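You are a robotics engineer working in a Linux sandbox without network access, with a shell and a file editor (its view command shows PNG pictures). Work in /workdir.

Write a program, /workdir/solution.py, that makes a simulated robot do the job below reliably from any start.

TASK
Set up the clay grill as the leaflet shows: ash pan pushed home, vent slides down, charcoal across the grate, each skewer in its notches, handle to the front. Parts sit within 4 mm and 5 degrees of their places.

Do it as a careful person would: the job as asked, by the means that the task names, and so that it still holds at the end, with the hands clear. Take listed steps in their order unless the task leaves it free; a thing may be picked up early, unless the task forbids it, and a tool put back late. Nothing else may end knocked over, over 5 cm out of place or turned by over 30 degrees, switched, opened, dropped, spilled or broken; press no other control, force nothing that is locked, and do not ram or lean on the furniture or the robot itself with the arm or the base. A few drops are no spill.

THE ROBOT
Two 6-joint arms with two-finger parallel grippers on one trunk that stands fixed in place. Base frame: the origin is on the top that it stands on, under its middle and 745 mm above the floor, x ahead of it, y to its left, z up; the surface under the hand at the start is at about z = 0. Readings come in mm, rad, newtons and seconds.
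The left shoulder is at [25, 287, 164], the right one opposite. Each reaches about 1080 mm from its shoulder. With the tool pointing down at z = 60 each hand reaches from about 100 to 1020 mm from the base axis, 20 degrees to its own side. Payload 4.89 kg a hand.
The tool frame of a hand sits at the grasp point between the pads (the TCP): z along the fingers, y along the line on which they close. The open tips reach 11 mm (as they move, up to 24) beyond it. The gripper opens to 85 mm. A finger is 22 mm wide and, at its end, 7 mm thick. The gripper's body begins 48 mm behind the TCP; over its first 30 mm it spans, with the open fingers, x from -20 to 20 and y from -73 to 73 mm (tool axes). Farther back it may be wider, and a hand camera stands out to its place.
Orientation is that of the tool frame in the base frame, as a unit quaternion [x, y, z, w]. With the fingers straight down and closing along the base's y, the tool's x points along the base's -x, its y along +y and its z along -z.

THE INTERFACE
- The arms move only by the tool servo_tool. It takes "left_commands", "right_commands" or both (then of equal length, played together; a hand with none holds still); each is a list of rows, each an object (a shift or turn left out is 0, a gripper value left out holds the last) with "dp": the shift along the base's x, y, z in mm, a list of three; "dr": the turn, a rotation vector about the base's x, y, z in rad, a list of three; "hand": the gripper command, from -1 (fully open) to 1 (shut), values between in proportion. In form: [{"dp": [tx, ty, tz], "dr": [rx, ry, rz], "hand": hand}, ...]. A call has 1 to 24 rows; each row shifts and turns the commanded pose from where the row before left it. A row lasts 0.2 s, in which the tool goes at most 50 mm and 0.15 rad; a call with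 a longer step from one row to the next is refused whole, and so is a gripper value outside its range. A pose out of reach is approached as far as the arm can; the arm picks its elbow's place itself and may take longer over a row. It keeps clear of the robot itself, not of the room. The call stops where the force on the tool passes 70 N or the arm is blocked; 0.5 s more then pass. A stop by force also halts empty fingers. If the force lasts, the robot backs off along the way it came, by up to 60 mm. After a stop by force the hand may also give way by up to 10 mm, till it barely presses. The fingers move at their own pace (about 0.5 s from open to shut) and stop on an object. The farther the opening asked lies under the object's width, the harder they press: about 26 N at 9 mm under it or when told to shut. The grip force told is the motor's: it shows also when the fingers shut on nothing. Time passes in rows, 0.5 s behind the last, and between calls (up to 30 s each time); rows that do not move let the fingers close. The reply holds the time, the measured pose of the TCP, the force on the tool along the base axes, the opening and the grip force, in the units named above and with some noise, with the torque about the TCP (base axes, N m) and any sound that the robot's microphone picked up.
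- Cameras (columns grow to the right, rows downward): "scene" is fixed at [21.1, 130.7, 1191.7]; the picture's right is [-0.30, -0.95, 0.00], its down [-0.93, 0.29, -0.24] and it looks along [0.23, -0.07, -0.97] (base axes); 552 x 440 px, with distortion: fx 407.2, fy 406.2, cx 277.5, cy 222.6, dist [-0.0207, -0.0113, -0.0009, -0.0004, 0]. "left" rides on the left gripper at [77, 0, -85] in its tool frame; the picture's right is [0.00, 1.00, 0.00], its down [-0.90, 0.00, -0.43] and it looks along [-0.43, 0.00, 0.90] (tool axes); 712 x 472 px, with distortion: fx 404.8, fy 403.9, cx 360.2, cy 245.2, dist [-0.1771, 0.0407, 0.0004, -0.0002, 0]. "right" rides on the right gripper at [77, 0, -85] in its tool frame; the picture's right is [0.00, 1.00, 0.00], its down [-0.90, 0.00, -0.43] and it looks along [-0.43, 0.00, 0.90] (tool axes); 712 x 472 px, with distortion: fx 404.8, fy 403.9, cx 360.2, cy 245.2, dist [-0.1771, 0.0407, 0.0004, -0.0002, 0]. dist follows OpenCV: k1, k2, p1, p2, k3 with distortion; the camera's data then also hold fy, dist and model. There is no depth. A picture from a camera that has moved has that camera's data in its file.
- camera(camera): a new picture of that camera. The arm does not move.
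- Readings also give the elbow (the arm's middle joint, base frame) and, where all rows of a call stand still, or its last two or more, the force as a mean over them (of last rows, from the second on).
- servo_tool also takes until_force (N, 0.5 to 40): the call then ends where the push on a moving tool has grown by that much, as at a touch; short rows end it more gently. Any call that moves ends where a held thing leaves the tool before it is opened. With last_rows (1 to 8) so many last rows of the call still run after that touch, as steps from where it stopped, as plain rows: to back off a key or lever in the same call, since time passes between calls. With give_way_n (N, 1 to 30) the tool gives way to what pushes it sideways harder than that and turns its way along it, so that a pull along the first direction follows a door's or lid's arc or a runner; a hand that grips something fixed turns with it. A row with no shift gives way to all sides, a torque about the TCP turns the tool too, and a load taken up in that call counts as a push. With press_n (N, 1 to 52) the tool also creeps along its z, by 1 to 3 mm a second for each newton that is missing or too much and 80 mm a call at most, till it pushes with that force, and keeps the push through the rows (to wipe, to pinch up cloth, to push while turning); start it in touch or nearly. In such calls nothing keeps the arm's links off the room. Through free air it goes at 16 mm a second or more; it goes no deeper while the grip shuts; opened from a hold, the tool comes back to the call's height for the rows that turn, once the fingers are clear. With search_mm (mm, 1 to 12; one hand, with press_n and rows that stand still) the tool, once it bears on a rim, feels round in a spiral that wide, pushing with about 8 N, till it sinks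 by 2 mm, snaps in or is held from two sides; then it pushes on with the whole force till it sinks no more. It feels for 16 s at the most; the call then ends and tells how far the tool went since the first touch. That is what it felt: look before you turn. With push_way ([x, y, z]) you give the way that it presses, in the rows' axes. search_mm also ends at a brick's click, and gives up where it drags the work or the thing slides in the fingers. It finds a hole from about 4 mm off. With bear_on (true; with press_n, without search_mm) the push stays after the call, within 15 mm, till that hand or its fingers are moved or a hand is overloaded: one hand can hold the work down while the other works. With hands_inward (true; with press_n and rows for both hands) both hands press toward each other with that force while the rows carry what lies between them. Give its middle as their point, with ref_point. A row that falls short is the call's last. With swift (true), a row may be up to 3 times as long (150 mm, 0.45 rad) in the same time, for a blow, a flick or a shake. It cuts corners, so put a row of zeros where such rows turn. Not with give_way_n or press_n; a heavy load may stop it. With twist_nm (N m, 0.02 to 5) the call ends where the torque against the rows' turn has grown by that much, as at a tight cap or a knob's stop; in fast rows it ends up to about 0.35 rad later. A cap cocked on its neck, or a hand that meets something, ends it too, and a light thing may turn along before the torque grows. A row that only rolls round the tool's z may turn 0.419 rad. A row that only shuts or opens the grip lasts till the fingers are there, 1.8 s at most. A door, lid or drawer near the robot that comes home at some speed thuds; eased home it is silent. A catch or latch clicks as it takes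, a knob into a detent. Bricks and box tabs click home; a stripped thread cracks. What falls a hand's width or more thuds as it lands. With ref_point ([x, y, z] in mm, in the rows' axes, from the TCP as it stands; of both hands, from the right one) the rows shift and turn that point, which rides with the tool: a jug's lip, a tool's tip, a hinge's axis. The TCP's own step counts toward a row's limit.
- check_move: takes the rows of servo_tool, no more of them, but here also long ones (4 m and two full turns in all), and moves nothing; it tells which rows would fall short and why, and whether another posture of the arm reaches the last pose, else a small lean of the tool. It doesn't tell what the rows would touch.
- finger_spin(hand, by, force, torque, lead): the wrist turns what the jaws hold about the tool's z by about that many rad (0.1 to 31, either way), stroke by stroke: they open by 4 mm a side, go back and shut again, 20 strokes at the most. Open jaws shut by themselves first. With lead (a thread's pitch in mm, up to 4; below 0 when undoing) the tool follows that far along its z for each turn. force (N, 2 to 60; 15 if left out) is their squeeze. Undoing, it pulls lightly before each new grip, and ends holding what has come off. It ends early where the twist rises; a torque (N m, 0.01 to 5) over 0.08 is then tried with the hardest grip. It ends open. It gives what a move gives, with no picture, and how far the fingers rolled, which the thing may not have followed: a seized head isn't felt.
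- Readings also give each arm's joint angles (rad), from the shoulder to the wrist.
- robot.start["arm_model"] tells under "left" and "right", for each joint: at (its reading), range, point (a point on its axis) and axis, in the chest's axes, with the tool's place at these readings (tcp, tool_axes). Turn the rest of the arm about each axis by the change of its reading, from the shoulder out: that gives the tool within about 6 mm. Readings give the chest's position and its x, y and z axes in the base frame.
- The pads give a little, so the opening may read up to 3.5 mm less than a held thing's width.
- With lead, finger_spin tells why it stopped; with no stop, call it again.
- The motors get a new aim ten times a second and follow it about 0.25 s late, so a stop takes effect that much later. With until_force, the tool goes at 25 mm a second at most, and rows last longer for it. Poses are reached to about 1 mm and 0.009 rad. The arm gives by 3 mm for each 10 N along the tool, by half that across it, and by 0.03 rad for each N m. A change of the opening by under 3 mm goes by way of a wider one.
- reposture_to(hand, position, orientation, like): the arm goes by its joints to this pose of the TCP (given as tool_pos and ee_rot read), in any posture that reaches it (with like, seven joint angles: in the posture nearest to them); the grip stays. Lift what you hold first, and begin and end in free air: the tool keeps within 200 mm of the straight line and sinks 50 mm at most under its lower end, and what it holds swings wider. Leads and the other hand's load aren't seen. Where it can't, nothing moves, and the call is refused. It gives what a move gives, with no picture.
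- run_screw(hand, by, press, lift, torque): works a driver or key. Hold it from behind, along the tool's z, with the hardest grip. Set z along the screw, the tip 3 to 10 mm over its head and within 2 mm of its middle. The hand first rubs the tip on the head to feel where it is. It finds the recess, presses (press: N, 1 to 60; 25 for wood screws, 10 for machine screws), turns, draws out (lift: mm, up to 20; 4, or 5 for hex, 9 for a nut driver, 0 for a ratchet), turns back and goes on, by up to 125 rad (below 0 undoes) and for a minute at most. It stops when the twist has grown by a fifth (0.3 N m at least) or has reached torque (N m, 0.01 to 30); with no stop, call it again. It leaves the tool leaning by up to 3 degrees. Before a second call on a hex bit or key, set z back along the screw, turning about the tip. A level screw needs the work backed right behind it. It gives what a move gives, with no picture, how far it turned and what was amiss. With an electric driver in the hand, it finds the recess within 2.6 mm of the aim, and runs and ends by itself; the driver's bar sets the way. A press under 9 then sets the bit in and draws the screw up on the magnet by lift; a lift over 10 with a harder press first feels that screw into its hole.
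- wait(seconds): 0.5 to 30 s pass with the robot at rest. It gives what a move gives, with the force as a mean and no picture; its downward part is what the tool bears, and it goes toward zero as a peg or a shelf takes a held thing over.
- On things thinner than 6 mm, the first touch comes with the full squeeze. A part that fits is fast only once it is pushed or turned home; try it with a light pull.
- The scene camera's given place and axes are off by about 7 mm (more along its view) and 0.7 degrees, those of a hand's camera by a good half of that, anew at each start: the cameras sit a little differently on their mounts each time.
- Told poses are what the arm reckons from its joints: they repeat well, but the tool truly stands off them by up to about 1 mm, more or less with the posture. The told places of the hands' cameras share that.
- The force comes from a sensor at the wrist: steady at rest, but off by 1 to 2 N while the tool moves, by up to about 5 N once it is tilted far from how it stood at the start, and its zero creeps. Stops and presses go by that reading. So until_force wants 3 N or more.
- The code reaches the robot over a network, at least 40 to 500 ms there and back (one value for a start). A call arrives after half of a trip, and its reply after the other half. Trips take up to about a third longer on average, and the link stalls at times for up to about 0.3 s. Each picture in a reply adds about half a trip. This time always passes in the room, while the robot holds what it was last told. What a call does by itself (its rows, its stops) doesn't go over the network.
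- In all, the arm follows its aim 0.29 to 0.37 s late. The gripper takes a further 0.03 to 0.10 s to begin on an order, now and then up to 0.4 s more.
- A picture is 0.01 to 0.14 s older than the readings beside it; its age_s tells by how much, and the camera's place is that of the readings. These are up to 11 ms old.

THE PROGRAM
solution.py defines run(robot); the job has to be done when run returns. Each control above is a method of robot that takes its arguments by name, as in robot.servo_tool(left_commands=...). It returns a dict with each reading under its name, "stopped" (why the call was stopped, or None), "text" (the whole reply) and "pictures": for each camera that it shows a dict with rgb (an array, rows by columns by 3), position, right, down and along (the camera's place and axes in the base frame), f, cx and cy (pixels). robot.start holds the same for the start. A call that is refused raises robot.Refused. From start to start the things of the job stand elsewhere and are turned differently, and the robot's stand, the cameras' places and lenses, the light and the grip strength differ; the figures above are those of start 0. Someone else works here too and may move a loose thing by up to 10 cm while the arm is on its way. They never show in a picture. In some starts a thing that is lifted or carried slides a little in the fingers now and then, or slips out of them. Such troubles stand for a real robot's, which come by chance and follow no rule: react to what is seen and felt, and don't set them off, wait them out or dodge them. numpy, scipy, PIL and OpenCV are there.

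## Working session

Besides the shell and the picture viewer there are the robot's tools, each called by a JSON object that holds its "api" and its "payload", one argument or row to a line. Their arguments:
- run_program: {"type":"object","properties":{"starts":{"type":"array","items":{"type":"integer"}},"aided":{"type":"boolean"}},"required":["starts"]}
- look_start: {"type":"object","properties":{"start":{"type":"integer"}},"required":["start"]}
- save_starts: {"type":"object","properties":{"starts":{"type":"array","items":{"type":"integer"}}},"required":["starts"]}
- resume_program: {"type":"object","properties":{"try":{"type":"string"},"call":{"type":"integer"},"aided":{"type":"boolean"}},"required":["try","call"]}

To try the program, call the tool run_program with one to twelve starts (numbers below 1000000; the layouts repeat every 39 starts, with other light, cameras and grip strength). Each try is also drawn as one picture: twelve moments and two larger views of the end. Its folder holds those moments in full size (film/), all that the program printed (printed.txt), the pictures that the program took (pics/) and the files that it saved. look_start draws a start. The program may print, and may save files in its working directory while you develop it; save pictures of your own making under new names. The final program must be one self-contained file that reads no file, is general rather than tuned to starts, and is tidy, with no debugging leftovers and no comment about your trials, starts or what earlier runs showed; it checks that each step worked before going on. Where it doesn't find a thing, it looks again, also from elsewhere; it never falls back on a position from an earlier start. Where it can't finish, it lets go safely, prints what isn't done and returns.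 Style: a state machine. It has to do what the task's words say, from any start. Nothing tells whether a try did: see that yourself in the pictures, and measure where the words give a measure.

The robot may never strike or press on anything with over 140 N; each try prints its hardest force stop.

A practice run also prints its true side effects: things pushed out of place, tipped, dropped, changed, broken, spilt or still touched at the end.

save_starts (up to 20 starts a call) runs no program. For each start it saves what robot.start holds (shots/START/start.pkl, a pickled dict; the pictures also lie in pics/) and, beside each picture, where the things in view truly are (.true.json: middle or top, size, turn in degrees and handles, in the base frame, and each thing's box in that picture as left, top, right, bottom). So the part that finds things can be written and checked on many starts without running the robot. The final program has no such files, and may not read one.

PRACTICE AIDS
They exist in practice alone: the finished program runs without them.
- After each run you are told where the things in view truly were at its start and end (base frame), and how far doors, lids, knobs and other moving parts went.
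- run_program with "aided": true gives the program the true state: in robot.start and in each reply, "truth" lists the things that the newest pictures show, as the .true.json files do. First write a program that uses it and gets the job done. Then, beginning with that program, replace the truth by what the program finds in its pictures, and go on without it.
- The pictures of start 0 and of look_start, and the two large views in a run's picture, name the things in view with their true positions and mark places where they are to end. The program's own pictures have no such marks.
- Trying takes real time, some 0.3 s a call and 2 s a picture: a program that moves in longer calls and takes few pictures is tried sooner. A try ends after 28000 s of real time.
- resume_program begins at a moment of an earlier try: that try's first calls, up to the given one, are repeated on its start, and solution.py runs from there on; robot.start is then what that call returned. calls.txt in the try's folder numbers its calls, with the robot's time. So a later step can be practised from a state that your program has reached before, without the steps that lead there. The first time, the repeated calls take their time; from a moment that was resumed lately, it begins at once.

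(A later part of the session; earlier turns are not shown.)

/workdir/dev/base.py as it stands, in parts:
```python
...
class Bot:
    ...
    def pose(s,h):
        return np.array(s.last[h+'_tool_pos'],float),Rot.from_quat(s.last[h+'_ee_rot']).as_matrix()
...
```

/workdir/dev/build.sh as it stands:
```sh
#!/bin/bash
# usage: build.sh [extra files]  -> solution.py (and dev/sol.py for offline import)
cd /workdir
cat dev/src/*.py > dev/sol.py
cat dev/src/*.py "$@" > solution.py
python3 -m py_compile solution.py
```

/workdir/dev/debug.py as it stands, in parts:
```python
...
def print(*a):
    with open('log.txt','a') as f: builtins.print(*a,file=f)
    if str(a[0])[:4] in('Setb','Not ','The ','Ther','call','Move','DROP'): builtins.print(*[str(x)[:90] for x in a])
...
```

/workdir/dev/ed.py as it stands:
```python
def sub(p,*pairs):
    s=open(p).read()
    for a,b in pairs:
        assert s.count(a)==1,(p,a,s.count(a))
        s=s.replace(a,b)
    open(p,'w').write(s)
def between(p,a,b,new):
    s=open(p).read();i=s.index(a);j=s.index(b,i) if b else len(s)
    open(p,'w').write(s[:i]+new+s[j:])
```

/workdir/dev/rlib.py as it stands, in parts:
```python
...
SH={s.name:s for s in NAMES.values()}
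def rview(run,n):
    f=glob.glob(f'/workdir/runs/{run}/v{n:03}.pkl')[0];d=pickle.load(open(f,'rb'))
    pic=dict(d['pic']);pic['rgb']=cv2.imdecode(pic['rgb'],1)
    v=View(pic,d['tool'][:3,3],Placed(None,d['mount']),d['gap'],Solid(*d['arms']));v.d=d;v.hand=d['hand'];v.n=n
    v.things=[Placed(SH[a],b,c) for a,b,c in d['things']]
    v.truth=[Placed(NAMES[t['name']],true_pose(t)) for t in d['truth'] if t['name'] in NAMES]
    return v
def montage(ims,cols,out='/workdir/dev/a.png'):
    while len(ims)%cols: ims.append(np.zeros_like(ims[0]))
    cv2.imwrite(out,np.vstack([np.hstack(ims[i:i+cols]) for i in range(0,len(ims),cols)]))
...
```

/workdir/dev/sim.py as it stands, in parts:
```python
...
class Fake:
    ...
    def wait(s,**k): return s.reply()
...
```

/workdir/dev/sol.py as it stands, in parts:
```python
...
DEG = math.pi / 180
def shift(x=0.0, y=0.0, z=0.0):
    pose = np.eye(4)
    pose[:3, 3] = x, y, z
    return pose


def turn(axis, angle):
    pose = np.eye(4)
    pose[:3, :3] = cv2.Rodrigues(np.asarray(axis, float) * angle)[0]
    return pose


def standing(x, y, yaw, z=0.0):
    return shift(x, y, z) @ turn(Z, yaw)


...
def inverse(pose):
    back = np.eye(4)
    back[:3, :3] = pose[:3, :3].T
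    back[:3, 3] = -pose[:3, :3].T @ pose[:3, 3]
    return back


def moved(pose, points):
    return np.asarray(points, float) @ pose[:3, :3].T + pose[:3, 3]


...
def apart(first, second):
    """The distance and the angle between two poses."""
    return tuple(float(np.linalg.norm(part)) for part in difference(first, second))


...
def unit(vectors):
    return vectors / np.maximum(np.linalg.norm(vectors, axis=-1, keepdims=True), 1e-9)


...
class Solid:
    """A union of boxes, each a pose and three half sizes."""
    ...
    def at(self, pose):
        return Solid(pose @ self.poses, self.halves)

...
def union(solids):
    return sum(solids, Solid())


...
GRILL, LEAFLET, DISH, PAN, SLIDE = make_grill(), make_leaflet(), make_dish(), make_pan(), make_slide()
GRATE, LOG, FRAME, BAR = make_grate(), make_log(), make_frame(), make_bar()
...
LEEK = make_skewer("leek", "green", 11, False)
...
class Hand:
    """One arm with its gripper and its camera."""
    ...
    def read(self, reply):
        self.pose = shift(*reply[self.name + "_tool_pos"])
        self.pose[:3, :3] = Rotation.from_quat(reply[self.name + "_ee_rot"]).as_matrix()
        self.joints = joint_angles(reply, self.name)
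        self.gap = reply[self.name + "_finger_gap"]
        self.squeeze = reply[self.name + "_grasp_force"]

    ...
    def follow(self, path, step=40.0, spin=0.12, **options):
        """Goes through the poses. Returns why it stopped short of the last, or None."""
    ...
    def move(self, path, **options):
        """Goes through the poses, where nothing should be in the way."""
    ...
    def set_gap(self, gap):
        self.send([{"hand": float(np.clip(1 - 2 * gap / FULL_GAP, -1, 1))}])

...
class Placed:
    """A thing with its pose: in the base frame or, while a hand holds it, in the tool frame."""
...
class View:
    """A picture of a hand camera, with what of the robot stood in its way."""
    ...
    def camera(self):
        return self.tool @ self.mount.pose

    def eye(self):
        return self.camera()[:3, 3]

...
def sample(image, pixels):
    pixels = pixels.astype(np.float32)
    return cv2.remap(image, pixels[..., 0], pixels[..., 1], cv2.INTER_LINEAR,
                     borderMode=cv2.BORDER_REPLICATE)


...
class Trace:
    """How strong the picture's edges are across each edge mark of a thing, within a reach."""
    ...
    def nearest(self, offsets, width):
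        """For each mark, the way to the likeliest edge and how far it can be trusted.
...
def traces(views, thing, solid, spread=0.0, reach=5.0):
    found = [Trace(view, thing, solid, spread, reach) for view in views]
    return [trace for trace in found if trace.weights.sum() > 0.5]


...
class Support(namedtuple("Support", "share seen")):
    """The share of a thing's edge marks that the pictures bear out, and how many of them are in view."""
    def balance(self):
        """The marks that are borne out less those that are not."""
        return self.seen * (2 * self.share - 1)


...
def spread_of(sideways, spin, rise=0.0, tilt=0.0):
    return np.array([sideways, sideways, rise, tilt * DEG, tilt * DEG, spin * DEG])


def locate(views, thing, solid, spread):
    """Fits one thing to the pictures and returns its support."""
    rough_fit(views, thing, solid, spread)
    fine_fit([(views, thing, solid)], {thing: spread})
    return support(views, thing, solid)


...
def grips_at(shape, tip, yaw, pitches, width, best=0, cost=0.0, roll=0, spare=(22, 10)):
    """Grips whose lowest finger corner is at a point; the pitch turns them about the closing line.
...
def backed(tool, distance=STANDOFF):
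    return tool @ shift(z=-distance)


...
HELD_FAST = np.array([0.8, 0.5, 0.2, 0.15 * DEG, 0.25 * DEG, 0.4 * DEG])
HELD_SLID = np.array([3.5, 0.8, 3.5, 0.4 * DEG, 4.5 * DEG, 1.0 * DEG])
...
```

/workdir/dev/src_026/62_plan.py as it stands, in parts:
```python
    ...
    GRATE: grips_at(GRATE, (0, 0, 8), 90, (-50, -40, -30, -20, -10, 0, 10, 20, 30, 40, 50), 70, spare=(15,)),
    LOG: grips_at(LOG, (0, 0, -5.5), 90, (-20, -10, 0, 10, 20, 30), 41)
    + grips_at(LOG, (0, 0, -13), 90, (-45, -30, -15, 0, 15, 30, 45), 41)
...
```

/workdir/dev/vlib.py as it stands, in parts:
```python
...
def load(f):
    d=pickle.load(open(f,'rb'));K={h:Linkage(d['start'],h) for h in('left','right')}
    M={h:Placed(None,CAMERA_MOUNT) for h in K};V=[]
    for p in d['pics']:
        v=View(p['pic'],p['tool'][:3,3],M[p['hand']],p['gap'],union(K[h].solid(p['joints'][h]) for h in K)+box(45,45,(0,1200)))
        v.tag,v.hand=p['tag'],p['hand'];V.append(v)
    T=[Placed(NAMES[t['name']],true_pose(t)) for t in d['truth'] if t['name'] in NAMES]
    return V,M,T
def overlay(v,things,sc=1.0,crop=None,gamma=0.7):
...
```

{"api": "resume_program", "payload": {
  "try": "026_start29",
  "call": 336,
  "aided": true
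}}

```text
start 29: the program ran to its end; ended at 1009 s after 134 calls; force stops 0; side effects: none; picture: runs/029_start29/film.png
truly, at the start (base frame, mm): clay grill middle [480.0, -286.0, 58.0], turned -89.0 degrees; ash pan middle [273.0, -270.0, 15.0], turned -104.0 degrees; fire grate middle [256.0, -44.0, 11.0], turned -102.0 degrees; charcoal log middle [242.0, -431.0, 18.0], turned -157.0 degrees; charcoal log middle [124.0, -540.0, 18.0], turned 134.0 degrees; charcoal log middle [204.0, -678.0, 18.0], turned -89.0 degrees; vent slide middle [330.0, -447.0, 22.0], turned -60.0 degrees; vent slide middle [432.0, -477.0, 22.0], turned 117.0 degrees; rim frame middle [425.0, 62.0, 13.0], turned -91.0 degrees; notched bar middle [551.0, 143.0, 8.0], turned 90.0 degrees; notched bar middle [666.0, -385.0, 8.0], turned -73.0 degrees; dumpling skewer middle [422.0, -609.0, 18.0], turned -85.0 degrees; leek skewer middle [438.0, -712.0, 12.0], turned -134.0 degrees; meatball skewer middle [417.0, -557.0, 18.0], turned -85.0 degrees; leaflet middle [699.0, -20.0, 133.0], turned -90.0 degrees
truly, at the end (base frame, mm): clay grill middle [480.0, -286.0, 58.0], turned -89.0 degrees; ash pan middle [454.0, -288.0, 41.0], turned -89.0 degrees; fire grate middle [480.0, -286.0, 69.0], turned -89.0 degrees; charcoal log middle [285.0, -452.0, 18.0], turned -147.0 degrees; charcoal log middle [481.0, -353.0, 82.0], turned -88.0 degrees; charcoal log middle [478.0, -220.0, 82.0], turned 91.0 degrees; vent slide middle [484.0, -427.0, 52.0], turned -89.0 degrees; rim frame middle [425.0, 62.0, 13.0], turned -91.0 degrees; notched bar middle [551.0, 143.0, 8.0], turned 90.0 degrees; notched bar middle [666.0, -385.0, 8.0], turned -73.0 degrees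; dumpling skewer middle [422.0, -609.0, 18.0], turned -85.0 degrees; leek skewer middle [438.0, -712.0, 12.0], turned -134.0 degrees; meatball skewer middle [417.0, -557.0, 18.0], turned -85.0 degrees; square dish middle [423.0, -609.0, 6.0], turned -85.0 degrees; pine panel middle [406.0, 450.0, 78.0], turned -90.0 degrees; maple panel middle [355.0, 450.0, 78.0], turned -90.0 degrees
-4.5 0 10 | tilt 60 65 72 gap 40.8 38.5 z 36.0 22.1
-5.5 1.5 10 | tilt 60 60 60 gap 40.8 40.8 z 40.0 22.4
-5.5 -1.5 10 | tilt 60 61 61 gap 41.2 41.2 z 40.0 21.6
-8.5 0 10 | tilt 60 60 60 gap 40.8 40.8 z 39.0 22.1
-8.5 1.5 10 | tilt 60 60 60 gap 40.8 40.8 z 39.0 22.1
-8.5 -1.5 10 | tilt 60 60 60 gap 40.8 40.8 z 39.0 21.7
-8.5 4 10 | tilt 60 60 60 gap 40.8 40.8 z 40.0 21.8
-8.5 -4 20 | tilt 60 59 59 gap 40.8 40.8 z 40.0 22.1
-8.5 0 30 | tilt 60 60 60 gap 40.8 40.8 z 40.0 21.7
-13 3 15 | tilt 60 60 60 gap 40.8 40.8 z 40.0 21.6
-3.5 0 10 | tilt 60 62 70 gap 40.8 38.5 z 35.0 21.6
```

```bash
cd /workdir && cat > dev/exp_stick.py <<'E'

def run(robot):
    h=Hand(robot,'right');h.set_gap(63)
    def leek():
        return [t for t in robot.camera(camera='right')['truth'] if t['name']=='leek skewer'][0]
    h.move([shift(z=150)@h.aim]);h.set_gap(22)
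    t=dict(centre=[438,-712,12],yaw=-134)
    first=True
    for depth,lean in [(-8,20),(-5.5,20),(-4.5,20),(-4.5,0),(-3.5,20),(-3.5,0),(-2.5,20)]:
        P=standing(*t['centre'][:2],t['yaw']*DEG,11)@shift(y=16.5)
        tool=P@grips_at(LEEK,(0,-80,depth),-90,(lean,),4,spare=(18,))[0].tool
        if first: h.move([shift(z=150)@tool]);first=False
        h.move([backed(tool,30)]);h.move([tool],step=6);h.set_gap(0);g1=h.gap
        h.follow([shift(z=22)@tool],step=10);h.read(robot.wait(seconds=2));t2=leek()
        print(depth,lean,'| tilt',t2['tilt'],'gap',g1,h.gap,'z',t2['centre'][2],round(h.pose[2,3]-tool[2,3],1))
        h.follow([shift(z=0)@tool],step=3,until_force=5);h.set_gap(22);h.move([backed(tool,30)]);t=leek()
E
dev/build.sh dev/exp_stick.py
```

```text
(no output)
```

{"api": "resume_program", "payload": {
  "try": "026_start29",
  "call": 336,
  "aided": true
}}

```text
start 29: the program ran to its end; ended at 929 s after 74 calls; force stops 0; side effects: none; picture: runs/030_start29/film.png
truly, at the start (base frame, mm): clay grill middle [480.0, -286.0, 58.0], turned -89.0 degrees; ash pan middle [273.0, -270.0, 15.0], turned -104.0 degrees; fire grate middle [256.0, -44.0, 11.0], turned -102.0 degrees; charcoal log middle [242.0, -431.0, 18.0], turned -157.0 degrees; charcoal log middle [124.0, -540.0, 18.0], turned 134.0 degrees; charcoal log middle [204.0, -678.0, 18.0], turned -89.0 degrees; vent slide middle [330.0, -447.0, 22.0], turned -60.0 degrees; vent slide middle [432.0, -477.0, 22.0], turned 117.0 degrees; rim frame middle [425.0, 62.0, 13.0], turned -91.0 degrees; notched bar middle [551.0, 143.0, 8.0], turned 90.0 degrees; notched bar middle [666.0, -385.0, 8.0], turned -73.0 degrees; dumpling skewer middle [422.0,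 -609.0, 18.0], turned -85.0 degrees; leek skewer middle [438.0, -712.0, 12.0], turned -134.0 degrees; meatball skewer middle [417.0, -557.0, 18.0], turned -85.0 degrees; leaflet middle [699.0, -20.0, 133.0], turned -90.0 degrees
truly, at the end (base frame, mm): clay grill middle [480.0, -286.0, 58.0], turned -89.0 degrees; ash pan middle [454.0, -288.0, 41.0], turned -89.0 degrees; fire grate middle [480.0, -286.0, 69.0], turned -89.0 degrees; charcoal log middle [280.0, -456.0, 18.0], turned -150.0 degrees; charcoal log middle [481.0, -353.0, 82.0], turned -88.0 degrees; charcoal log middle [478.0, -220.0, 82.0], turned 91.0 degrees; vent slide middle [484.0, -427.0, 52.0], turned -89.0 degrees; rim frame middle [425.0, 62.0, 13.0], turned -91.0 degrees; notched bar middle [551.0, 143.0, 8.0], turned 90.0 degrees; notched bar middle [666.0, -385.0, 8.0], turned -73.0 degrees; dumpling skewer middle [422.0, -609.0, 18.0], turned -85.0 degrees; leek skewer middle [439.0, -716.0, 12.0], turned -134.0 degrees; meatball skewer middle [417.0, -557.0, 18.0], turned -85.0 degrees; square dish middle [423.0, -609.0, 6.0], turned -85.0 degrees; pine panel middle [406.0, 450.0, 78.0], turned -90.0 degrees; maple panel middle [355.0, 450.0, 78.0], turned -90.0 degrees
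-8 20 | tilt 2 gap 3.2 3.2 z 29.0 19.3
-5.5 20 | tilt 2 gap 3.2 3.2 z 33.0 21.9
-4.5 20 | tilt 2 gap 3.2 3.2 z 34.0 21.5
-4.5 0 | tilt 1 gap 3.2 3.2 z 33.0 21.1
-3.5 20 | tilt 2 gap 3.2 3.2 z 36.0 22.9
-3.5 0 | tilt 1 gap 3.2 3.2 z 34.0 21.9
-2.5 20 | tilt 2 gap 3.2 3.2 z 34.0 21.8
```

```bash
cd /workdir/dev && python3 - <<'E'
from ed import *
sub('src/62_plan.py',("grips_at(LOG, (0, 0, -5.5), 90,","grips_at(LOG, (0, 0, -9), 90,"))
E
./build.sh && python3 rlib.py 026_start29 b 69 74 84 96
```

```text
(no output)
```

View /workdir/dev/a.png

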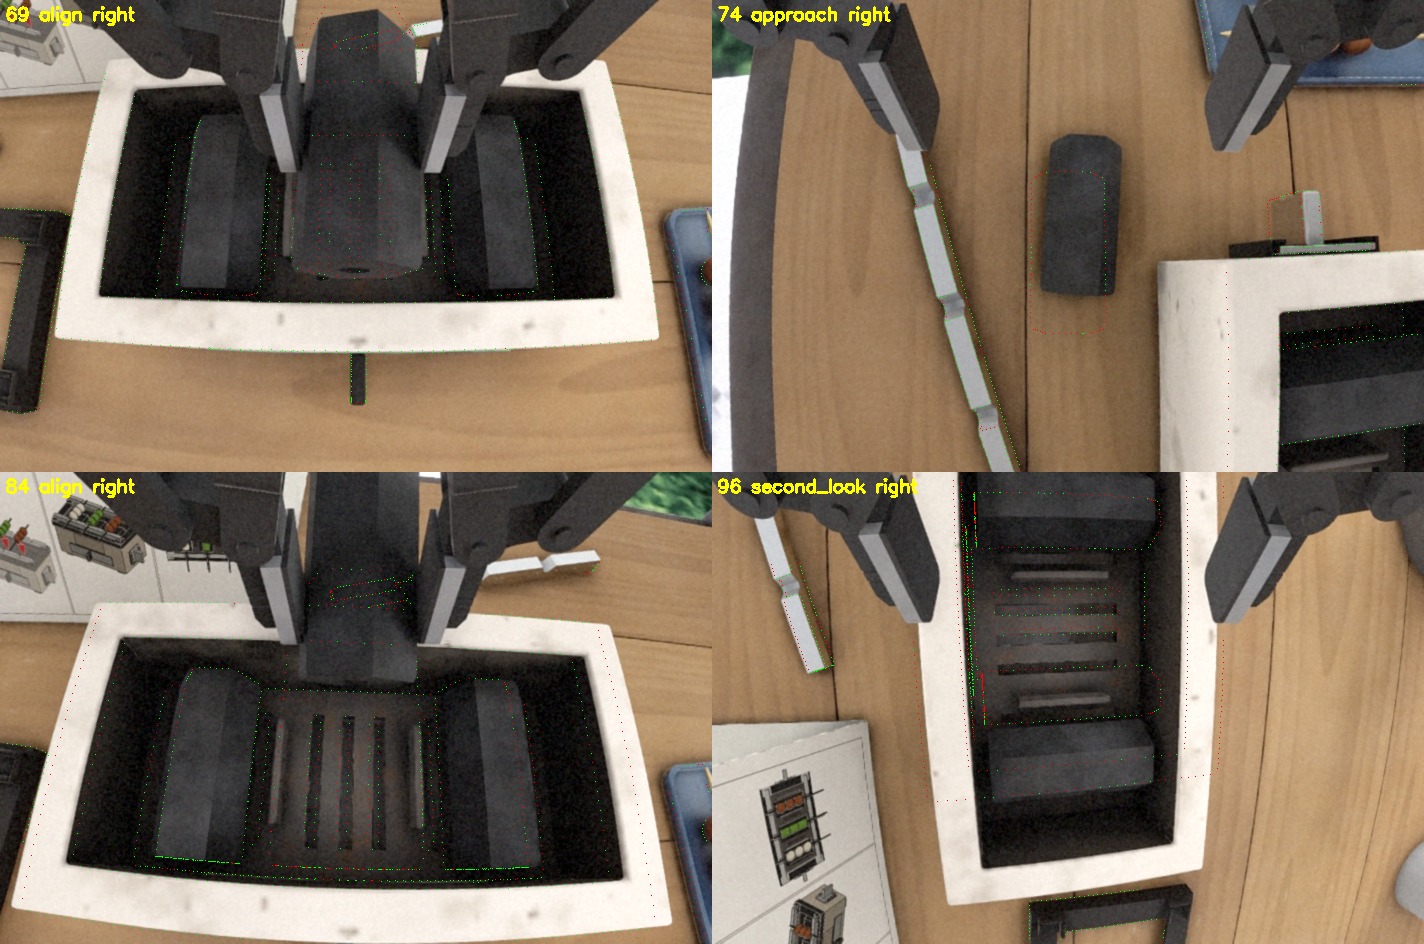

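```bash
cd /workdir/dev && cat > n1.py <<'E'
from rlib import *
import scipy.ndimage as nd
for run,n in [('026_start29',84),('026_start7',99),('026_start23',50),('026_start9',50),('026_start32',50),('026_start38',50),('019_start0',50),('019_start3',50),('019_start37',50),('019_start19',50)]:
    v=rview(run,n);im=v.rgb
    p=cv2.blur(im,(1,5));ch=p[:,2:]-p[:,:-2];lev=cv2.blur(im,(13,5))[:,1:-1]
    L=lev.mean(2);sh=ch.sum(2)/3**.5;co=np.linalg.norm(ch-ch.mean(2,keepdims=True),axis=2)
    p=cv2.blur(im,(1,13));ch=p[:,2:]-p[:,:-2];sh2=ch.sum(2)/3**.5
    out=[]
    for a,b in((0,6),(6,12),(12,24),(24,48),(48,96),(96,160),(160,250)):
        m=(L>=a)&(L<b)
        out.append(f'{np.median(abs(sh[m]))*1.48:4.1f}/{np.median(abs(sh2[m]))*1.48:3.1f}/{np.median(co[m])/1.177:3.1f}' if m.sum()>800 else ' '*12)
    print(f'{run:12}',v.hand[0],' '.join(out),int(np.percentile(im,75)))
E
python3 n1.py
```

```text
026_start29  r  1.3/1.0/0.3  1.7/1.2/0.4  2.8/2.3/0.5  1.9/1.4/0.4  1.8/1.4/0.4                           51
026_start7   r  2.1/1.8/0.5  3.3/2.9/0.6  3.1/2.5/0.6  3.4/3.1/0.6 12.2/13.0/1.2  3.7/2.8/0.7  3.0/2.9/0.6 139
026_start23  r  1.3/1.2/0.2  1.9/1.9/0.2  2.3/2.3/0.3  1.2/1.1/0.2  1.5/1.2/0.3  1.2/0.9/0.3  1.4/1.4/0.3 101
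026_start9   r  1.3/1.2/0.3  1.8/1.7/0.3  1.7/1.5/0.3  1.7/1.4/0.3  2.5/2.5/0.4  1.7/1.4/0.3  1.3/1.0/0.3 145
026_start32  r  1.8/1.5/0.5  2.8/2.3/0.5  3.7/3.2/0.5  3.1/2.8/0.5  3.1/2.5/0.6  2.4/1.8/0.6  2.8/2.4/0.6 135
026_start38  r                            3.5/3.6/0.4  2.1/1.8/0.5  4.9/4.7/0.7  2.6/2.2/0.5  5.0/5.9/0.6 125
019_start0   r  1.2/1.1/0.3  1.6/1.5/0.3  1.9/1.8/0.3  1.7/1.6/0.3  1.5/1.2/0.3  1.5/1.3/0.3  1.5/1.3/0.3 126
019_start3   r  1.1/1.0/0.2  2.0/1.8/0.3  3.4/3.2/0.3  2.0/2.1/0.3  1.7/1.6/0.3  1.4/1.1/0.3  1.8/1.8/0.3 152
019_start37  l  1.7/1.8/0.3  2.4/2.2/0.3  2.6/2.4/0.4  2.2/2.0/0.4  2.1/1.8/0.4  1.6/1.2/0.4  1.8/1.5/0.3 147
019_start19  r               2.1/2.3/0.6  3.1/3.9/0.6  3.8/3.1/0.7  2.9/2.2/0.7  3.1/2.6/0.6  2.3/2.0/0.6 127
```

```bash
cd /workdir/dev && cat > cases.py <<'E'
"""collects test cases: (kind, run, view numbers, shape name, true pose, held, others)"""
from rlib import *
import re
def near_truth(v,t,P):
    T=[x for x in v.truth if x.shape is t.shape]
    return T and min(np.linalg.norm(x.pose[:2,3]-P[:2,3]) for x in T)<2.5
C=[]
for run in sys.argv[1:]:
    log=open(f'../runs/{run}/log.txt').read()
    for m in re.finditer(r'fit v\[([\d, ]+)\] ([a-z ]+?)( held)? s=([\d.]+) .*? d=\[(.*?)\] r=\[(.*?)\] vs truth \[(.*?)\] yaw (\S+) tilt ([\d.]+)/(\d+)',log):
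        ns=list(map(int,m[1].split(',')));name=m[2];held=bool(m[3]);e=np.array(m[7].split(),float);d=np.array(m[5].split(),float);r=np.array(m[6].split(),float)
        if np.abs(e).max()>2.2 or int(m[10])>2 or name=='leaflet': continue
        v=rview(run,ns[-1]);st=v.d['state']
        if st not in('align','verify','approach') or st=='approach' and len(ns)>1: continue
        T=[t for t in v.things if t.shape.name==name and t.held==held]
        if not T: continue
        if st=='verify': t=T[-1]
        elif held or name in('grill','rim frame'): t=T[0]
        else: t=min(T,key=lambda t:np.linalg.norm(moved(inverse(v.tool),t.pose[:3,3])[:2]))
        P=turn(r*DEG,1)@t.pose;P[:3,3]=t.pose[:3,3]+d
        kind='held' if held else 'crown' if name=='grill' or name=='rim frame' and 'rim frame' in v.d['seated'] else 'seated' if st=='verify' else 'loose'
        solid=union(x.solid() if not x.held else x.solid().at(v.tool) for x in v.things if x is not t and x.shape is not DISH)
        C.append(dict(kind=kind,run=run,ns=ns,name=name,pose=P,held=held,solid=(solid.poses,solid.halves)))
pickle.dump(C,open('cases.pkl','wb'));print(Counter((c['kind']) for c in C))
E
OMP_NUM_THREADS=1 python3 cases.py 026_start29 026_start7 026_start32 026_start38 026_start9 026_start23 019_start37 019_start19
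cat > n2.py <<'E'
from rlib import *
import sol,multiprocessing as mp
C=pickle.load(open('cases.pkl','rb'))
C=[c for i,c in enumerate(C) if c['kind']!='crown' or i%3==0]
var=sys.argv[1]
if os.path.exists(f'var_{var}.py') if (os:=__import__('os')) else 0: exec(open(f'var_{var}.py').read(),sol.__dict__)
def one(c):
    V=[rview(c['run'],n) for n in c['ns']];S=SH[c['name']];solid=Solid(*c['solid'])
    t=Placed(S,c['pose'],c['held']);near=HELD_FAST if c['held'] else spread_of(1.2,1,0.3,0.2)
    s=sol.locate(V,t,solid,near);d=apart(t.pose,c['pose'])[0];best=None
    rng=np.random.default_rng(1)
    for i in range(5):
        o=unit(rng.normal(size=3)*(1,1,0.5*(c['kind'] in('held','seated'))))*rng.uniform(9,22)
        f=Placed(S,shift(*o)@t.pose,c['held']);k=sol.locate(V,f,solid,HELD_SLID if c['held'] else spread_of(3,3,3*(c['kind']=='seated'),2*(c['kind']=='seated')))
        if apart(f.pose,t.pose)[0]>6 and (best is None or k.balance()>best.balance()): best=k
    return c['kind'],c['name'],c['run'],c['ns'],tuple(s),d,best and tuple(best)
if __name__=='__main__':
    with mp.Pool(2) as p: R=p.map(one,C,8)
    pickle.dump(R,open(f'n2_{var}.pkl','wb'))
    print(var,'kind name n | true share min p10 med | false share med p90 max | margin min | moved max')
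    for key in sorted({r[:2] for r in R}):
        A=[r for r in R if r[:2]==key];t=np.array([r[4][0] for r in A]);F=[r for r in A if r[6]];f=np.array([r[6][0] for r in F] or [0])
        mg=[(r[4][1]*(2*r[4][0]-1)-r[6][1]*(2*r[6][0]-1))/max(r[4][1],r[6][1],1) for r in F] or [9]
        print(f'{key[0]:7}{key[1][:9]:10}{len(A):3} | {t.min():.2f} {np.percentile(t,10):.2f} {np.median(t):.2f} | {np.median(f):.2f} {np.percentile(f,90):.2f} {f.max():.2f} | {min(mg):5.2f} | {max(r[5] for r in A):.1f}')
E
time OMP_NUM_THREADS=1 OPENBLAS_NUM_THREADS=1 python3 n2.py old
```

```text
Counter({'loose': 112, 'held': 95, 'seated': 78, 'crown': 73})
old kind name n | true share min p10 med | false share med p90 max | margin min | moved max
crown  rim frame  24 | 0.00 0.93 0.98 | 0.81 0.94 0.97 | -0.10 | 2.5
held   ash pan    11 | 0.94 0.96 0.97 | 0.66 0.68 0.69 |  0.53 | 0.2
held   dumpling    7 | 0.92 0.92 0.93 | 0.70 0.77 0.77 |  0.31 | 0.3
held   grate       8 | 0.79 0.80 0.85 | 0.63 0.67 0.69 |  0.41 | 0.5
held   leek skew   6 | 0.86 0.87 0.91 | 0.73 0.76 0.76 |  0.17 | 1.8
held   log        21 | 0.82 0.88 0.93 | 0.73 0.88 0.90 | -0.23 | 0.3
held   meatball    5 | 0.91 0.92 0.94 | 0.57 0.72 0.73 |  0.38 | 0.3
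held   notched b  15 | 0.90 0.94 0.95 | 0.81 0.84 0.86 |  0.22 | 0.5
held   rim frame   7 | 0.91 0.91 0.95 | 0.73 0.84 0.84 |  0.20 | 0.3
held   vent slid  15 | 0.88 0.91 0.94 | 0.67 0.74 0.81 |  0.21 | 0.9
loose  ash pan    13 | 0.91 0.93 0.97 | 0.63 0.76 0.84 |  0.30 | 0.5
loose  dumpling    7 | 0.96 0.97 0.97 | 0.74 0.76 0.76 |  0.43 | 0.9
loose  grate       9 | 0.96 0.97 0.98 | 0.72 0.73 0.74 |  0.47 | 0.2
loose  leek skew   8 | 0.97 0.97 0.97 | 0.79 0.83 0.84 |  0.32 | 0.6
loose  log        30 | 0.97 0.98 0.98 | 0.73 0.81 0.83 |  0.31 | 0.5
loose  meatball    8 | 0.97 0.97 0.97 | 0.81 0.86 0.91 |  0.10 | 0.7
loose  notched b  14 | 0.97 0.97 0.99 | 0.91 0.93 0.93 |  0.09 | 0.7
loose  rim frame   7 | 0.95 0.96 0.97 | 0.83 0.91 0.91 |  0.21 | 0.2
loose  vent slid  16 | 0.90 0.91 0.94 | 0.65 0.68 0.76 |  0.37 | 0.7
seated ash pan     9 | 0.79 0.82 0.86 | 0.87 0.94 0.95 |  0.07 | 1.2
seated dumpling    1 | 0.97 0.97 0.97 | 0.58 0.58 0.58 |  0.77 | 0.1
seated grate       8 | 0.90 0.91 0.93 | 0.79 0.84 0.86 |  0.22 | 0.6
seated log        22 | 0.92 0.94 0.97 | 0.86 0.89 0.90 |  0.06 | 0.8
seated meatball    1 | 0.94 0.94 0.94 | 0.77 0.77 0.77 |  0.43 | 0.3
seated notched b  14 | 0.96 0.97 0.98 | 0.86 0.87 0.87 |  0.18 | 1.7
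seated rim frame   7 | 0.96 0.97 0.98 | 0.84 0.91 0.92 |  0.13 | 1.8
seated vent slid  16 | 0.68 0.77 0.91 | 0.66 0.79 0.82 |  0.17 | 2.5
real	0m56.069s
user	1m36.314s
sys	0m1.688s
```

```bash
cd /workdir/dev && sed -i "s/if np.abs(e).max()>2.2 or/if np.abs(e[:2 if name=='grill' else 3]).max()>2.2 or/" cases.py && OMP_NUM_THREADS=1 python3 cases.py 026_start29 026_start7 026_start32 026_start38 026_start9 026_start23 019_start37 019_start19
cat > var_base.py <<'E'
_vi=View.__init__
def _vi2(self,*a):
    _vi(self,*a)
    g=cv2.blur(self.rgb[::3].sum(2)*0+self.rgb[::3].sum(2),(1,1))
    p=cv2.blur(self.rgb.sum(2),(1,5))[::3];self.grain=float(np.percentile(np.abs(p[:,2:]-p[:,:-2]),30))/0.385/3**.5
    _G[id(self.rgb)]=self.grain
_G={}
View.__init__=_vi2
def _measure(self, rgb, along):
    offsets = np.arange(-self.reach - 1.5, self.reach + 1.6, self.STEP)
    line = self.pixels[:, None] + offsets[:, None] * self.across[:, None]
    profile = sum(sample(rgb, line + step * along[:, None]) for step in STEPS) / len(STEPS)
    change = profile[:, 4:] - profile[:, :-4]
    level = uniform_filter1d(profile, 25, axis=1)[:, 2:-2] + 10
    shading = (change * unit(level)).sum(2)
    contrast = np.sqrt(shading ** 2 + 9 * ((change ** 2).sum(2) - shading ** 2).clip(0))
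    before, middle, after = contrast[:, :-2], contrast[:, 1:-1], contrast[:, 2:]
    peak = (middle > before) & (middle >= after)
    fine = 0.5 * (before - after) / np.minimum(before - 2 * middle + after, -1e-6)
    self.places = offsets[3:-3] + self.STEP * fine * peak
    least = np.hypot(REL*np.linalg.norm(level[:, 1:-1], axis=2), K*_G[id(rgb)])
    self.strength = peak * middle**POW / (middle**POW + least**POW)
Trace.measure=_measure
STEPS=(-2.4,-1.2,0,1.2,2.4)
E
(cat var_base.py; echo "REL,K,POW=0.09,3,4") > var_a.py; (cat var_base.py; echo "REL,K,POW=0.08,2.2,4;STEPS=np.arange(-4.5,4.6,1.5)") > var_b.py
export OMP_NUM_THREADS=1 OPENBLAS_NUM_THREADS=1; python3 n2.py old | grep crown; python3 n2.py a; python3 n2.py b
```

```text
Counter({'crown': 215, 'loose': 112, 'held': 95, 'seated': 78})
crown  grill      48 | 0.00 0.73 0.97 | 0.80 0.90 0.94 | -0.26 | 1.5
crown  rim frame  25 | 0.00 0.91 0.97 | 0.88 0.95 0.97 | -0.20 | 1.6
a kind name n | true share min p10 med | false share med p90 max | margin min | moved max
crown  grill      48 | 0.00 0.73 0.97 | 0.75 0.86 0.96 |  0.00 | 4.9
crown  rim frame  25 | 0.00 0.91 0.97 | 0.77 0.91 0.93 |  0.00 | 1.7
held   ash pan    11 | 0.93 0.96 0.97 | 0.65 0.69 0.70 |  0.50 | 0.1
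held   dumpling    7 | 0.92 0.93 0.93 | 0.55 0.64 0.66 |  0.55 | 0.3
held   grate       8 | 0.78 0.80 0.85 | 0.59 0.67 0.68 |  0.44 | 0.5
held   leek skew   6 | 0.84 0.85 0.92 | 0.68 0.72 0.76 |  0.14 | 2.6
held   log        21 | 0.67 0.80 0.90 | 0.66 0.86 0.90 | -0.20 | 0.3
held   meatball    5 | 0.90 0.90 0.93 | 0.46 0.51 0.52 |  0.76 | 0.5
held   notched b  15 | 0.89 0.94 0.95 | 0.80 0.83 0.87 |  0.18 | 0.5
held   rim frame   7 | 0.91 0.91 0.96 | 0.75 0.81 0.81 |  0.07 | 0.4
held   vent slid  15 | 0.88 0.89 0.94 | 0.69 0.75 0.79 |  0.29 | 0.7
loose  ash pan    13 | 0.92 0.94 0.97 | 0.58 0.73 0.83 |  0.30 | 0.5
loose  dumpling    7 | 0.96 0.97 0.97 | 0.67 0.78 0.80 |  0.36 | 0.9
loose  grate       9 | 0.97 0.97 0.99 | 0.68 0.69 0.70 |  0.55 | 0.2
loose  leek skew   8 | 0.97 0.97 0.97 | 0.79 0.81 0.82 |  0.36 | 0.7
loose  log        30 | 0.98 0.98 0.98 | 0.69 0.78 0.79 |  0.37 | 0.7
loose  meatball    8 | 0.97 0.97 0.97 | 0.73 0.81 0.81 |  0.29 | 0.7
loose  notched b  14 | 0.96 0.97 0.99 | 0.91 0.93 0.93 |  0.10 | 0.7
loose  rim frame   7 | 0.94 0.95 0.97 | 0.78 0.88 0.89 |  0.25 | 0.3
loose  vent slid  16 | 0.88 0.89 0.94 | 0.61 0.63 0.73 |  0.43 | 0.7
seated ash pan     9 | 0.78 0.81 0.85 | 0.80 0.93 0.95 |  0.17 | 1.2
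seated dumpling    1 | 0.97 0.97 0.97 | 0.59 0.59 0.59 |  0.74 | 0.1
seated grate       8 | 0.82 0.84 0.90 | 0.72 0.75 0.77 |  0.27 | 0.6
seated log        22 | 0.55 0.86 0.93 | 0.76 0.79 0.82 |  0.16 | 0.8
seated meatball    1 | 0.94 0.94 0.94 | 0.58 0.58 0.58 |  0.69 | 0.4
seated notched b  14 | 0.95 0.96 0.98 | 0.86 0.87 0.87 |  0.17 | 1.7
seated rim frame   7 | 0.96 0.97 0.98 | 0.80 0.85 0.86 |  0.20 | 1.8
seated vent slid  16 | 0.67 0.76 0.90 | 0.66 0.87 0.91 |  0.22 | 2.7
b kind name n | true share min p10 med | false share med p90 max | margin min | moved max
crown  grill      48 | 0.00 0.73 0.97 | 0.75 0.87 0.96 | -0.01 | 4.8
crown  rim frame  25 | 0.00 0.93 0.97 | 0.80 0.92 0.94 |  0.00 | 1.7
held   ash pan    11 | 0.94 0.96 0.97 | 0.64 0.69 0.70 |  0.57 | 0.1
held   dumpling    7 | 0.93 0.93 0.94 | 0.63 0.68 0.69 |  0.48 | 0.2
held   grate       8 | 0.80 0.80 0.85 | 0.61 0.69 0.70 |  0.44 | 0.5
held   leek skew   6 | 0.84 0.86 0.91 | 0.69 0.73 0.74 |  0.21 | 2.3
held   log        21 | 0.75 0.84 0.91 | 0.68 0.86 0.88 | -0.21 | 0.4
held   meatball    5 | 0.90 0.91 0.95 | 0.54 0.59 0.60 |  0.55 | 0.9
held   notched b  15 | 0.89 0.94 0.95 | 0.81 0.85 0.88 |  0.18 | 0.5
held   rim frame   7 | 0.90 0.91 0.96 | 0.76 0.82 0.84 | -0.02 | 0.5
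held   vent slid  15 | 0.90 0.91 0.95 | 0.71 0.76 0.77 |  0.28 | 0.5
loose  ash pan    13 | 0.92 0.93 0.97 | 0.60 0.79 0.84 |  0.29 | 0.5
loose  dumpling    7 | 0.96 0.97 0.97 | 0.70 0.76 0.82 |  0.33 | 1.0
loose  grate       9 | 0.97 0.97 0.99 | 0.71 0.73 0.73 |  0.49 | 0.3
loose  leek skew   8 | 0.97 0.97 0.97 | 0.78 0.81 0.82 |  0.34 | 0.7
loose  log        30 | 0.98 0.98 0.98 | 0.73 0.80 0.83 |  0.30 | 0.7
loose  meatball    8 | 0.97 0.97 0.97 | 0.79 0.85 0.90 |  0.10 | 0.7
loose  notched b  14 | 0.97 0.97 0.99 | 0.91 0.93 0.93 |  0.10 | 0.8
loose  rim frame   7 | 0.95 0.96 0.97 | 0.83 0.90 0.90 |  0.24 | 0.2
loose  vent slid  16 | 0.88 0.91 0.94 | 0.63 0.66 0.74 |  0.40 | 0.7
seated ash pan     9 | 0.79 0.81 0.86 | 0.79 0.94 0.95 |  0.14 | 1.2
seated dumpling    1 | 0.97 0.97 0.97 | 0.65 0.65 0.65 |  0.67 | 0.1
seated grate       8 | 0.88 0.89 0.92 | 0.75 0.77 0.80 |  0.34 | 0.6
seated log        22 | 0.65 0.90 0.94 | 0.78 0.80 0.83 |  0.22 | 0.8
seated meatball    1 | 0.93 0.93 0.93 | 0.61 0.61 0.61 |  0.61 | 0.3
seated notched b  14 | 0.96 0.97 0.98 | 0.87 0.87 0.88 |  0.20 | 1.7
seated rim frame   7 | 0.97 0.97 0.98 | 0.83 0.86 0.88 |  0.04 | 1.7
seated vent slid  16 | 0.68 0.76 0.91 | 0.64 0.80 0.84 |  0.32 | 2.9
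```

```bash
cd /workdir/dev && cat > var_weak.py <<'E'
import scipy.linalg
def support(views, thing, solid):
    found=traces(views, thing, solid)
    if not found: return Support(0,0)
    w=np.concatenate([t.weights for t in found]);n=unit(np.vstack([t.slopes[thing][:,:3] for t in found]))
    met=np.concatenate([(list(t.nearest(np.zeros(len(t.weights)),1.3))[1]/0.6).clip(0,1) for t in found])
    share=w@met/(w.sum()+3)
    A=(n.T*w)@n+LAM*np.eye(3);B=(n.T*w*met)@n+LAM*share*np.eye(3)
    weak=scipy.linalg.eigh(B,A,eigvals_only=True)[0]
    return Support(MIX*weak+(1-MIX)*share,w.sum())
E
(cat var_base.py var_weak.py; echo "REL,K,POW=0.08,2.5,4;STEPS=np.arange(-4.5,4.6,1.5);LAM,MIX=2,1") > var_c.py
export OMP_NUM_THREADS=1 OPENBLAS_NUM_THREADS=1; python3 n2.py c; cat > n3.py <<'E'
import pickle,sys
R=pickle.load(open(f'n2_{sys.argv[1]}.pkl','rb'))
for r in R:
    if r[4][0]<float(sys.argv[2]) or r[6] and r[6][0]>float(sys.argv[3]): print(r[0],r[1],r[2],r[3],'true %.2f %.0f'%r[4],'moved %.1f'%r[5],r[6] and 'false %.2f %.0f'%r[6])
E
python3 n3.py c 0.65 0.8
```

```text
c kind name n | true share min p10 med | false share med p90 max | margin min | moved max
crown  grill      48 | 0.00 0.41 0.97 | 0.52 0.77 0.96 | -0.71 | 4.9
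crown  rim frame  25 | 0.00 0.83 0.96 | 0.59 0.77 0.86 |  0.00 | 1.7
held   ash pan    11 | 0.85 0.94 0.96 | 0.05 0.15 0.32 |  1.26 | 0.2
held   dumpling    7 | 0.94 0.94 0.95 | 0.30 0.48 0.49 |  0.91 | 0.2
held   grate       8 | 0.74 0.75 0.80 | 0.37 0.41 0.42 |  0.66 | 0.5
held   leek skew   6 | 0.80 0.84 0.92 | 0.48 0.61 0.64 |  0.60 | 2.3
held   log        21 | 0.51 0.66 0.85 | 0.41 0.67 0.85 |  0.13 | 0.4
held   meatball    5 | 0.87 0.90 0.96 | 0.38 0.46 0.49 |  0.75 | 0.9
held   notched b  15 | 0.40 0.67 0.83 | 0.36 0.50 0.54 |  0.30 | 0.5
held   rim frame   7 | 0.74 0.78 0.91 | 0.41 0.66 0.77 |  0.10 | 0.5
held   vent slid  15 | 0.84 0.87 0.95 | 0.46 0.55 0.56 |  0.68 | 0.9
loose  ash pan    13 | 0.84 0.86 0.95 | 0.14 0.46 0.78 |  0.38 | 0.4
loose  dumpling    7 | 0.97 0.97 0.97 | 0.33 0.61 0.69 |  0.62 | 1.0
loose  grate       9 | 0.89 0.92 0.97 | 0.50 0.53 0.53 |  0.74 | 0.3
loose  leek skew   8 | 0.95 0.97 0.98 | 0.17 0.62 0.77 |  0.49 | 0.7
loose  log        30 | 0.99 0.99 0.99 | 0.25 0.35 0.40 |  1.19 | 0.7
loose  meatball    8 | 0.97 0.97 0.97 | 0.65 0.73 0.79 |  0.34 | 0.7
loose  notched b  14 | 0.75 0.79 0.95 | 0.46 0.46 0.46 |  0.58 | 0.8
loose  rim frame   7 | 0.84 0.85 0.95 | 0.59 0.60 0.61 |  0.52 | 0.2
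loose  vent slid  16 | 0.84 0.87 0.93 | 0.47 0.53 0.66 |  0.49 | 0.7
seated ash pan     9 | 0.61 0.62 0.69 | 0.54 0.71 0.73 |  0.04 | 1.2
seated dumpling    1 | 0.97 0.97 0.97 | 0.38 0.38 0.38 |  1.17 | 0.1
seated grate       8 | 0.77 0.82 0.89 | 0.58 0.65 0.66 |  0.51 | 0.6
seated log        22 | 0.50 0.86 0.92 | 0.18 0.36 0.40 |  0.41 | 0.8
seated meatball    1 | 0.89 0.89 0.89 | 0.52 0.52 0.52 |  0.71 | 0.3
seated notched b  14 | 0.74 0.87 0.92 | 0.35 0.45 0.97 |  0.67 | 1.7
seated rim frame   7 | 0.92 0.94 0.98 | 0.56 0.59 0.59 |  0.69 | 1.7
seated vent slid  16 | 0.52 0.61 0.89 | 0.49 0.52 0.78 |  0.10 | 2.7
seated ash pan 026_start29 [27, 28] true 0.62 435 moved 1.2 false 0.54 168
seated log 026_start29 [47, 48] true 0.50 263 moved 0.5 false 0.28 249
held log 026_start29 [54] true 0.51 100 moved 0.1 false 0.30 113
seated log 026_start29 [55, 56] true 0.58 261 moved 0.2 false 0.06 93
crown grill 026_start29 [83] true 0.18 284 moved 4.9 false 0.18 284
seated vent slide 026_start7 [33, 34] true 0.52 206 moved 0.3 false 0.47 209
crown grill 026_start7 [47] true 0.51 191 moved 0.6 false 0.49 178
held log 026_start7 [57] true 0.63 95 moved 0.1 false 0.30 109
crown grill 026_start7 [62] true 0.97 101 moved 0.6 false 0.96 78
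seated notched bar 026_start7 [68, 69] true 0.91 514 moved 0.3 false 0.97 88
crown grill 026_start32 [18] true 0.00 0 moved 0.0 false 0.00 0
crown grill 026_start32 [24, 25] true 0.42 252 moved 0.7 false 0.53 192
crown grill 026_start32 [33] true 0.99 141 moved 0.5 false 0.95 79
held notched bar 026_start32 [58] true 0.40 98 moved 0.5 false 0.22 86
crown grill 026_start38 [33, 34] true 0.61 217 moved 0.4 false 0.54 186
crown grill 026_start38 [42] true 0.55 165 moved 0.5 false 0.50 137
crown rim frame 026_start38 [72] true 1.00 154 moved 0.8 false 0.86 100
crown grill 026_start9 [17] true 0.00 0 moved 0.0 false 0.00 0
crown grill 026_start9 [23, 24] true 0.41 273 moved 0.2 false 0.49 210
crown grill 026_start9 [32] true 0.51 125 moved 0.3 false 0.02 31
held log 026_start9 [42] true 0.97 147 moved 0.1 false 0.85 162
crown grill 026_start9 [55] true 0.96 78 moved 0.7 false 0.95 55
crown grill 026_start23 [40] true 0.55 167 moved 0.3 false 0.47 139
crown grill 026_start23 [55] true 0.97 96 moved 0.8 false 0.96 74
crown grill 019_start37 [21] true 0.00 0 moved 0.0 false 0.00 0
seated ash pan 019_start37 [24, 25] true 0.61 565 moved 0.5 false 0.53 131
seated vent slide 019_start37 [29, 30] true 0.55 107 moved 0.2 false 0.43 26
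crown rim frame 019_start37 [85] true 0.60 296 moved 0.6 false 0.45 295
crown rim frame 019_start37 [98] true 0.00 0 moved 0.0 false 0.00 0
seated ash pan 019_start19 [20, 21] true 0.64 458 moved 0.6 false 0.51 175
crown grill 019_start19 [71] true 0.50 98 moved 0.9 false 0.95 76
```

```bash
cd /workdir/dev && grep -h "v\[24, 25\] grill" ../runs/026_start32/log.txt | cut -c1-160; grep -h "v\[47\] grill" ../runs/026_start7/log.txt| cut -c1-160;  grep -h "v\[42\] grill" ../runs/026_start38/log.txt| cut -c1-160; python3 - <<'E'
from rlib import *
ims=[]
for run,n in (('026_start32',24),('026_start32',25),('026_start7',47),('026_start38',42),('026_start32',58),('026_start7',34)):
    v=rview(run,n);im=overlay(v,[t for t in v.things if t.shape is not LEAFLET],1.0);cv2.putText(im,f"{run} {n} {v.d['state']}",(5,20),0,0.6,(0,255,255),2);ims.append(im)
montage(ims,2)
E
```

```text
    fit v[24, 25] grill s=0.75 last=[0.77, 148.33] d=[-0.3  0.7  0. ] r=[0. 0. 0.] vs truth [0.2 0.2 4.8] yaw -0.0 tilt 0.0/0
    fit v[47] grill s=0.74 last=[0.74, 190.0] d=[0.2 0.5 0. ] r=[ 0.  0. -0.] vs truth [0.1 0.2 5.3] yaw -0.3 tilt 0.0/0
    fit v[42] grill s=0.77 last=[0.77, 165.0] d=[-0.4 -0.4  0. ] r=[ 0.  0. -0.] vs truth [-0.3  0.4  5. ] yaw -0.0 tilt 0.0/0
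```

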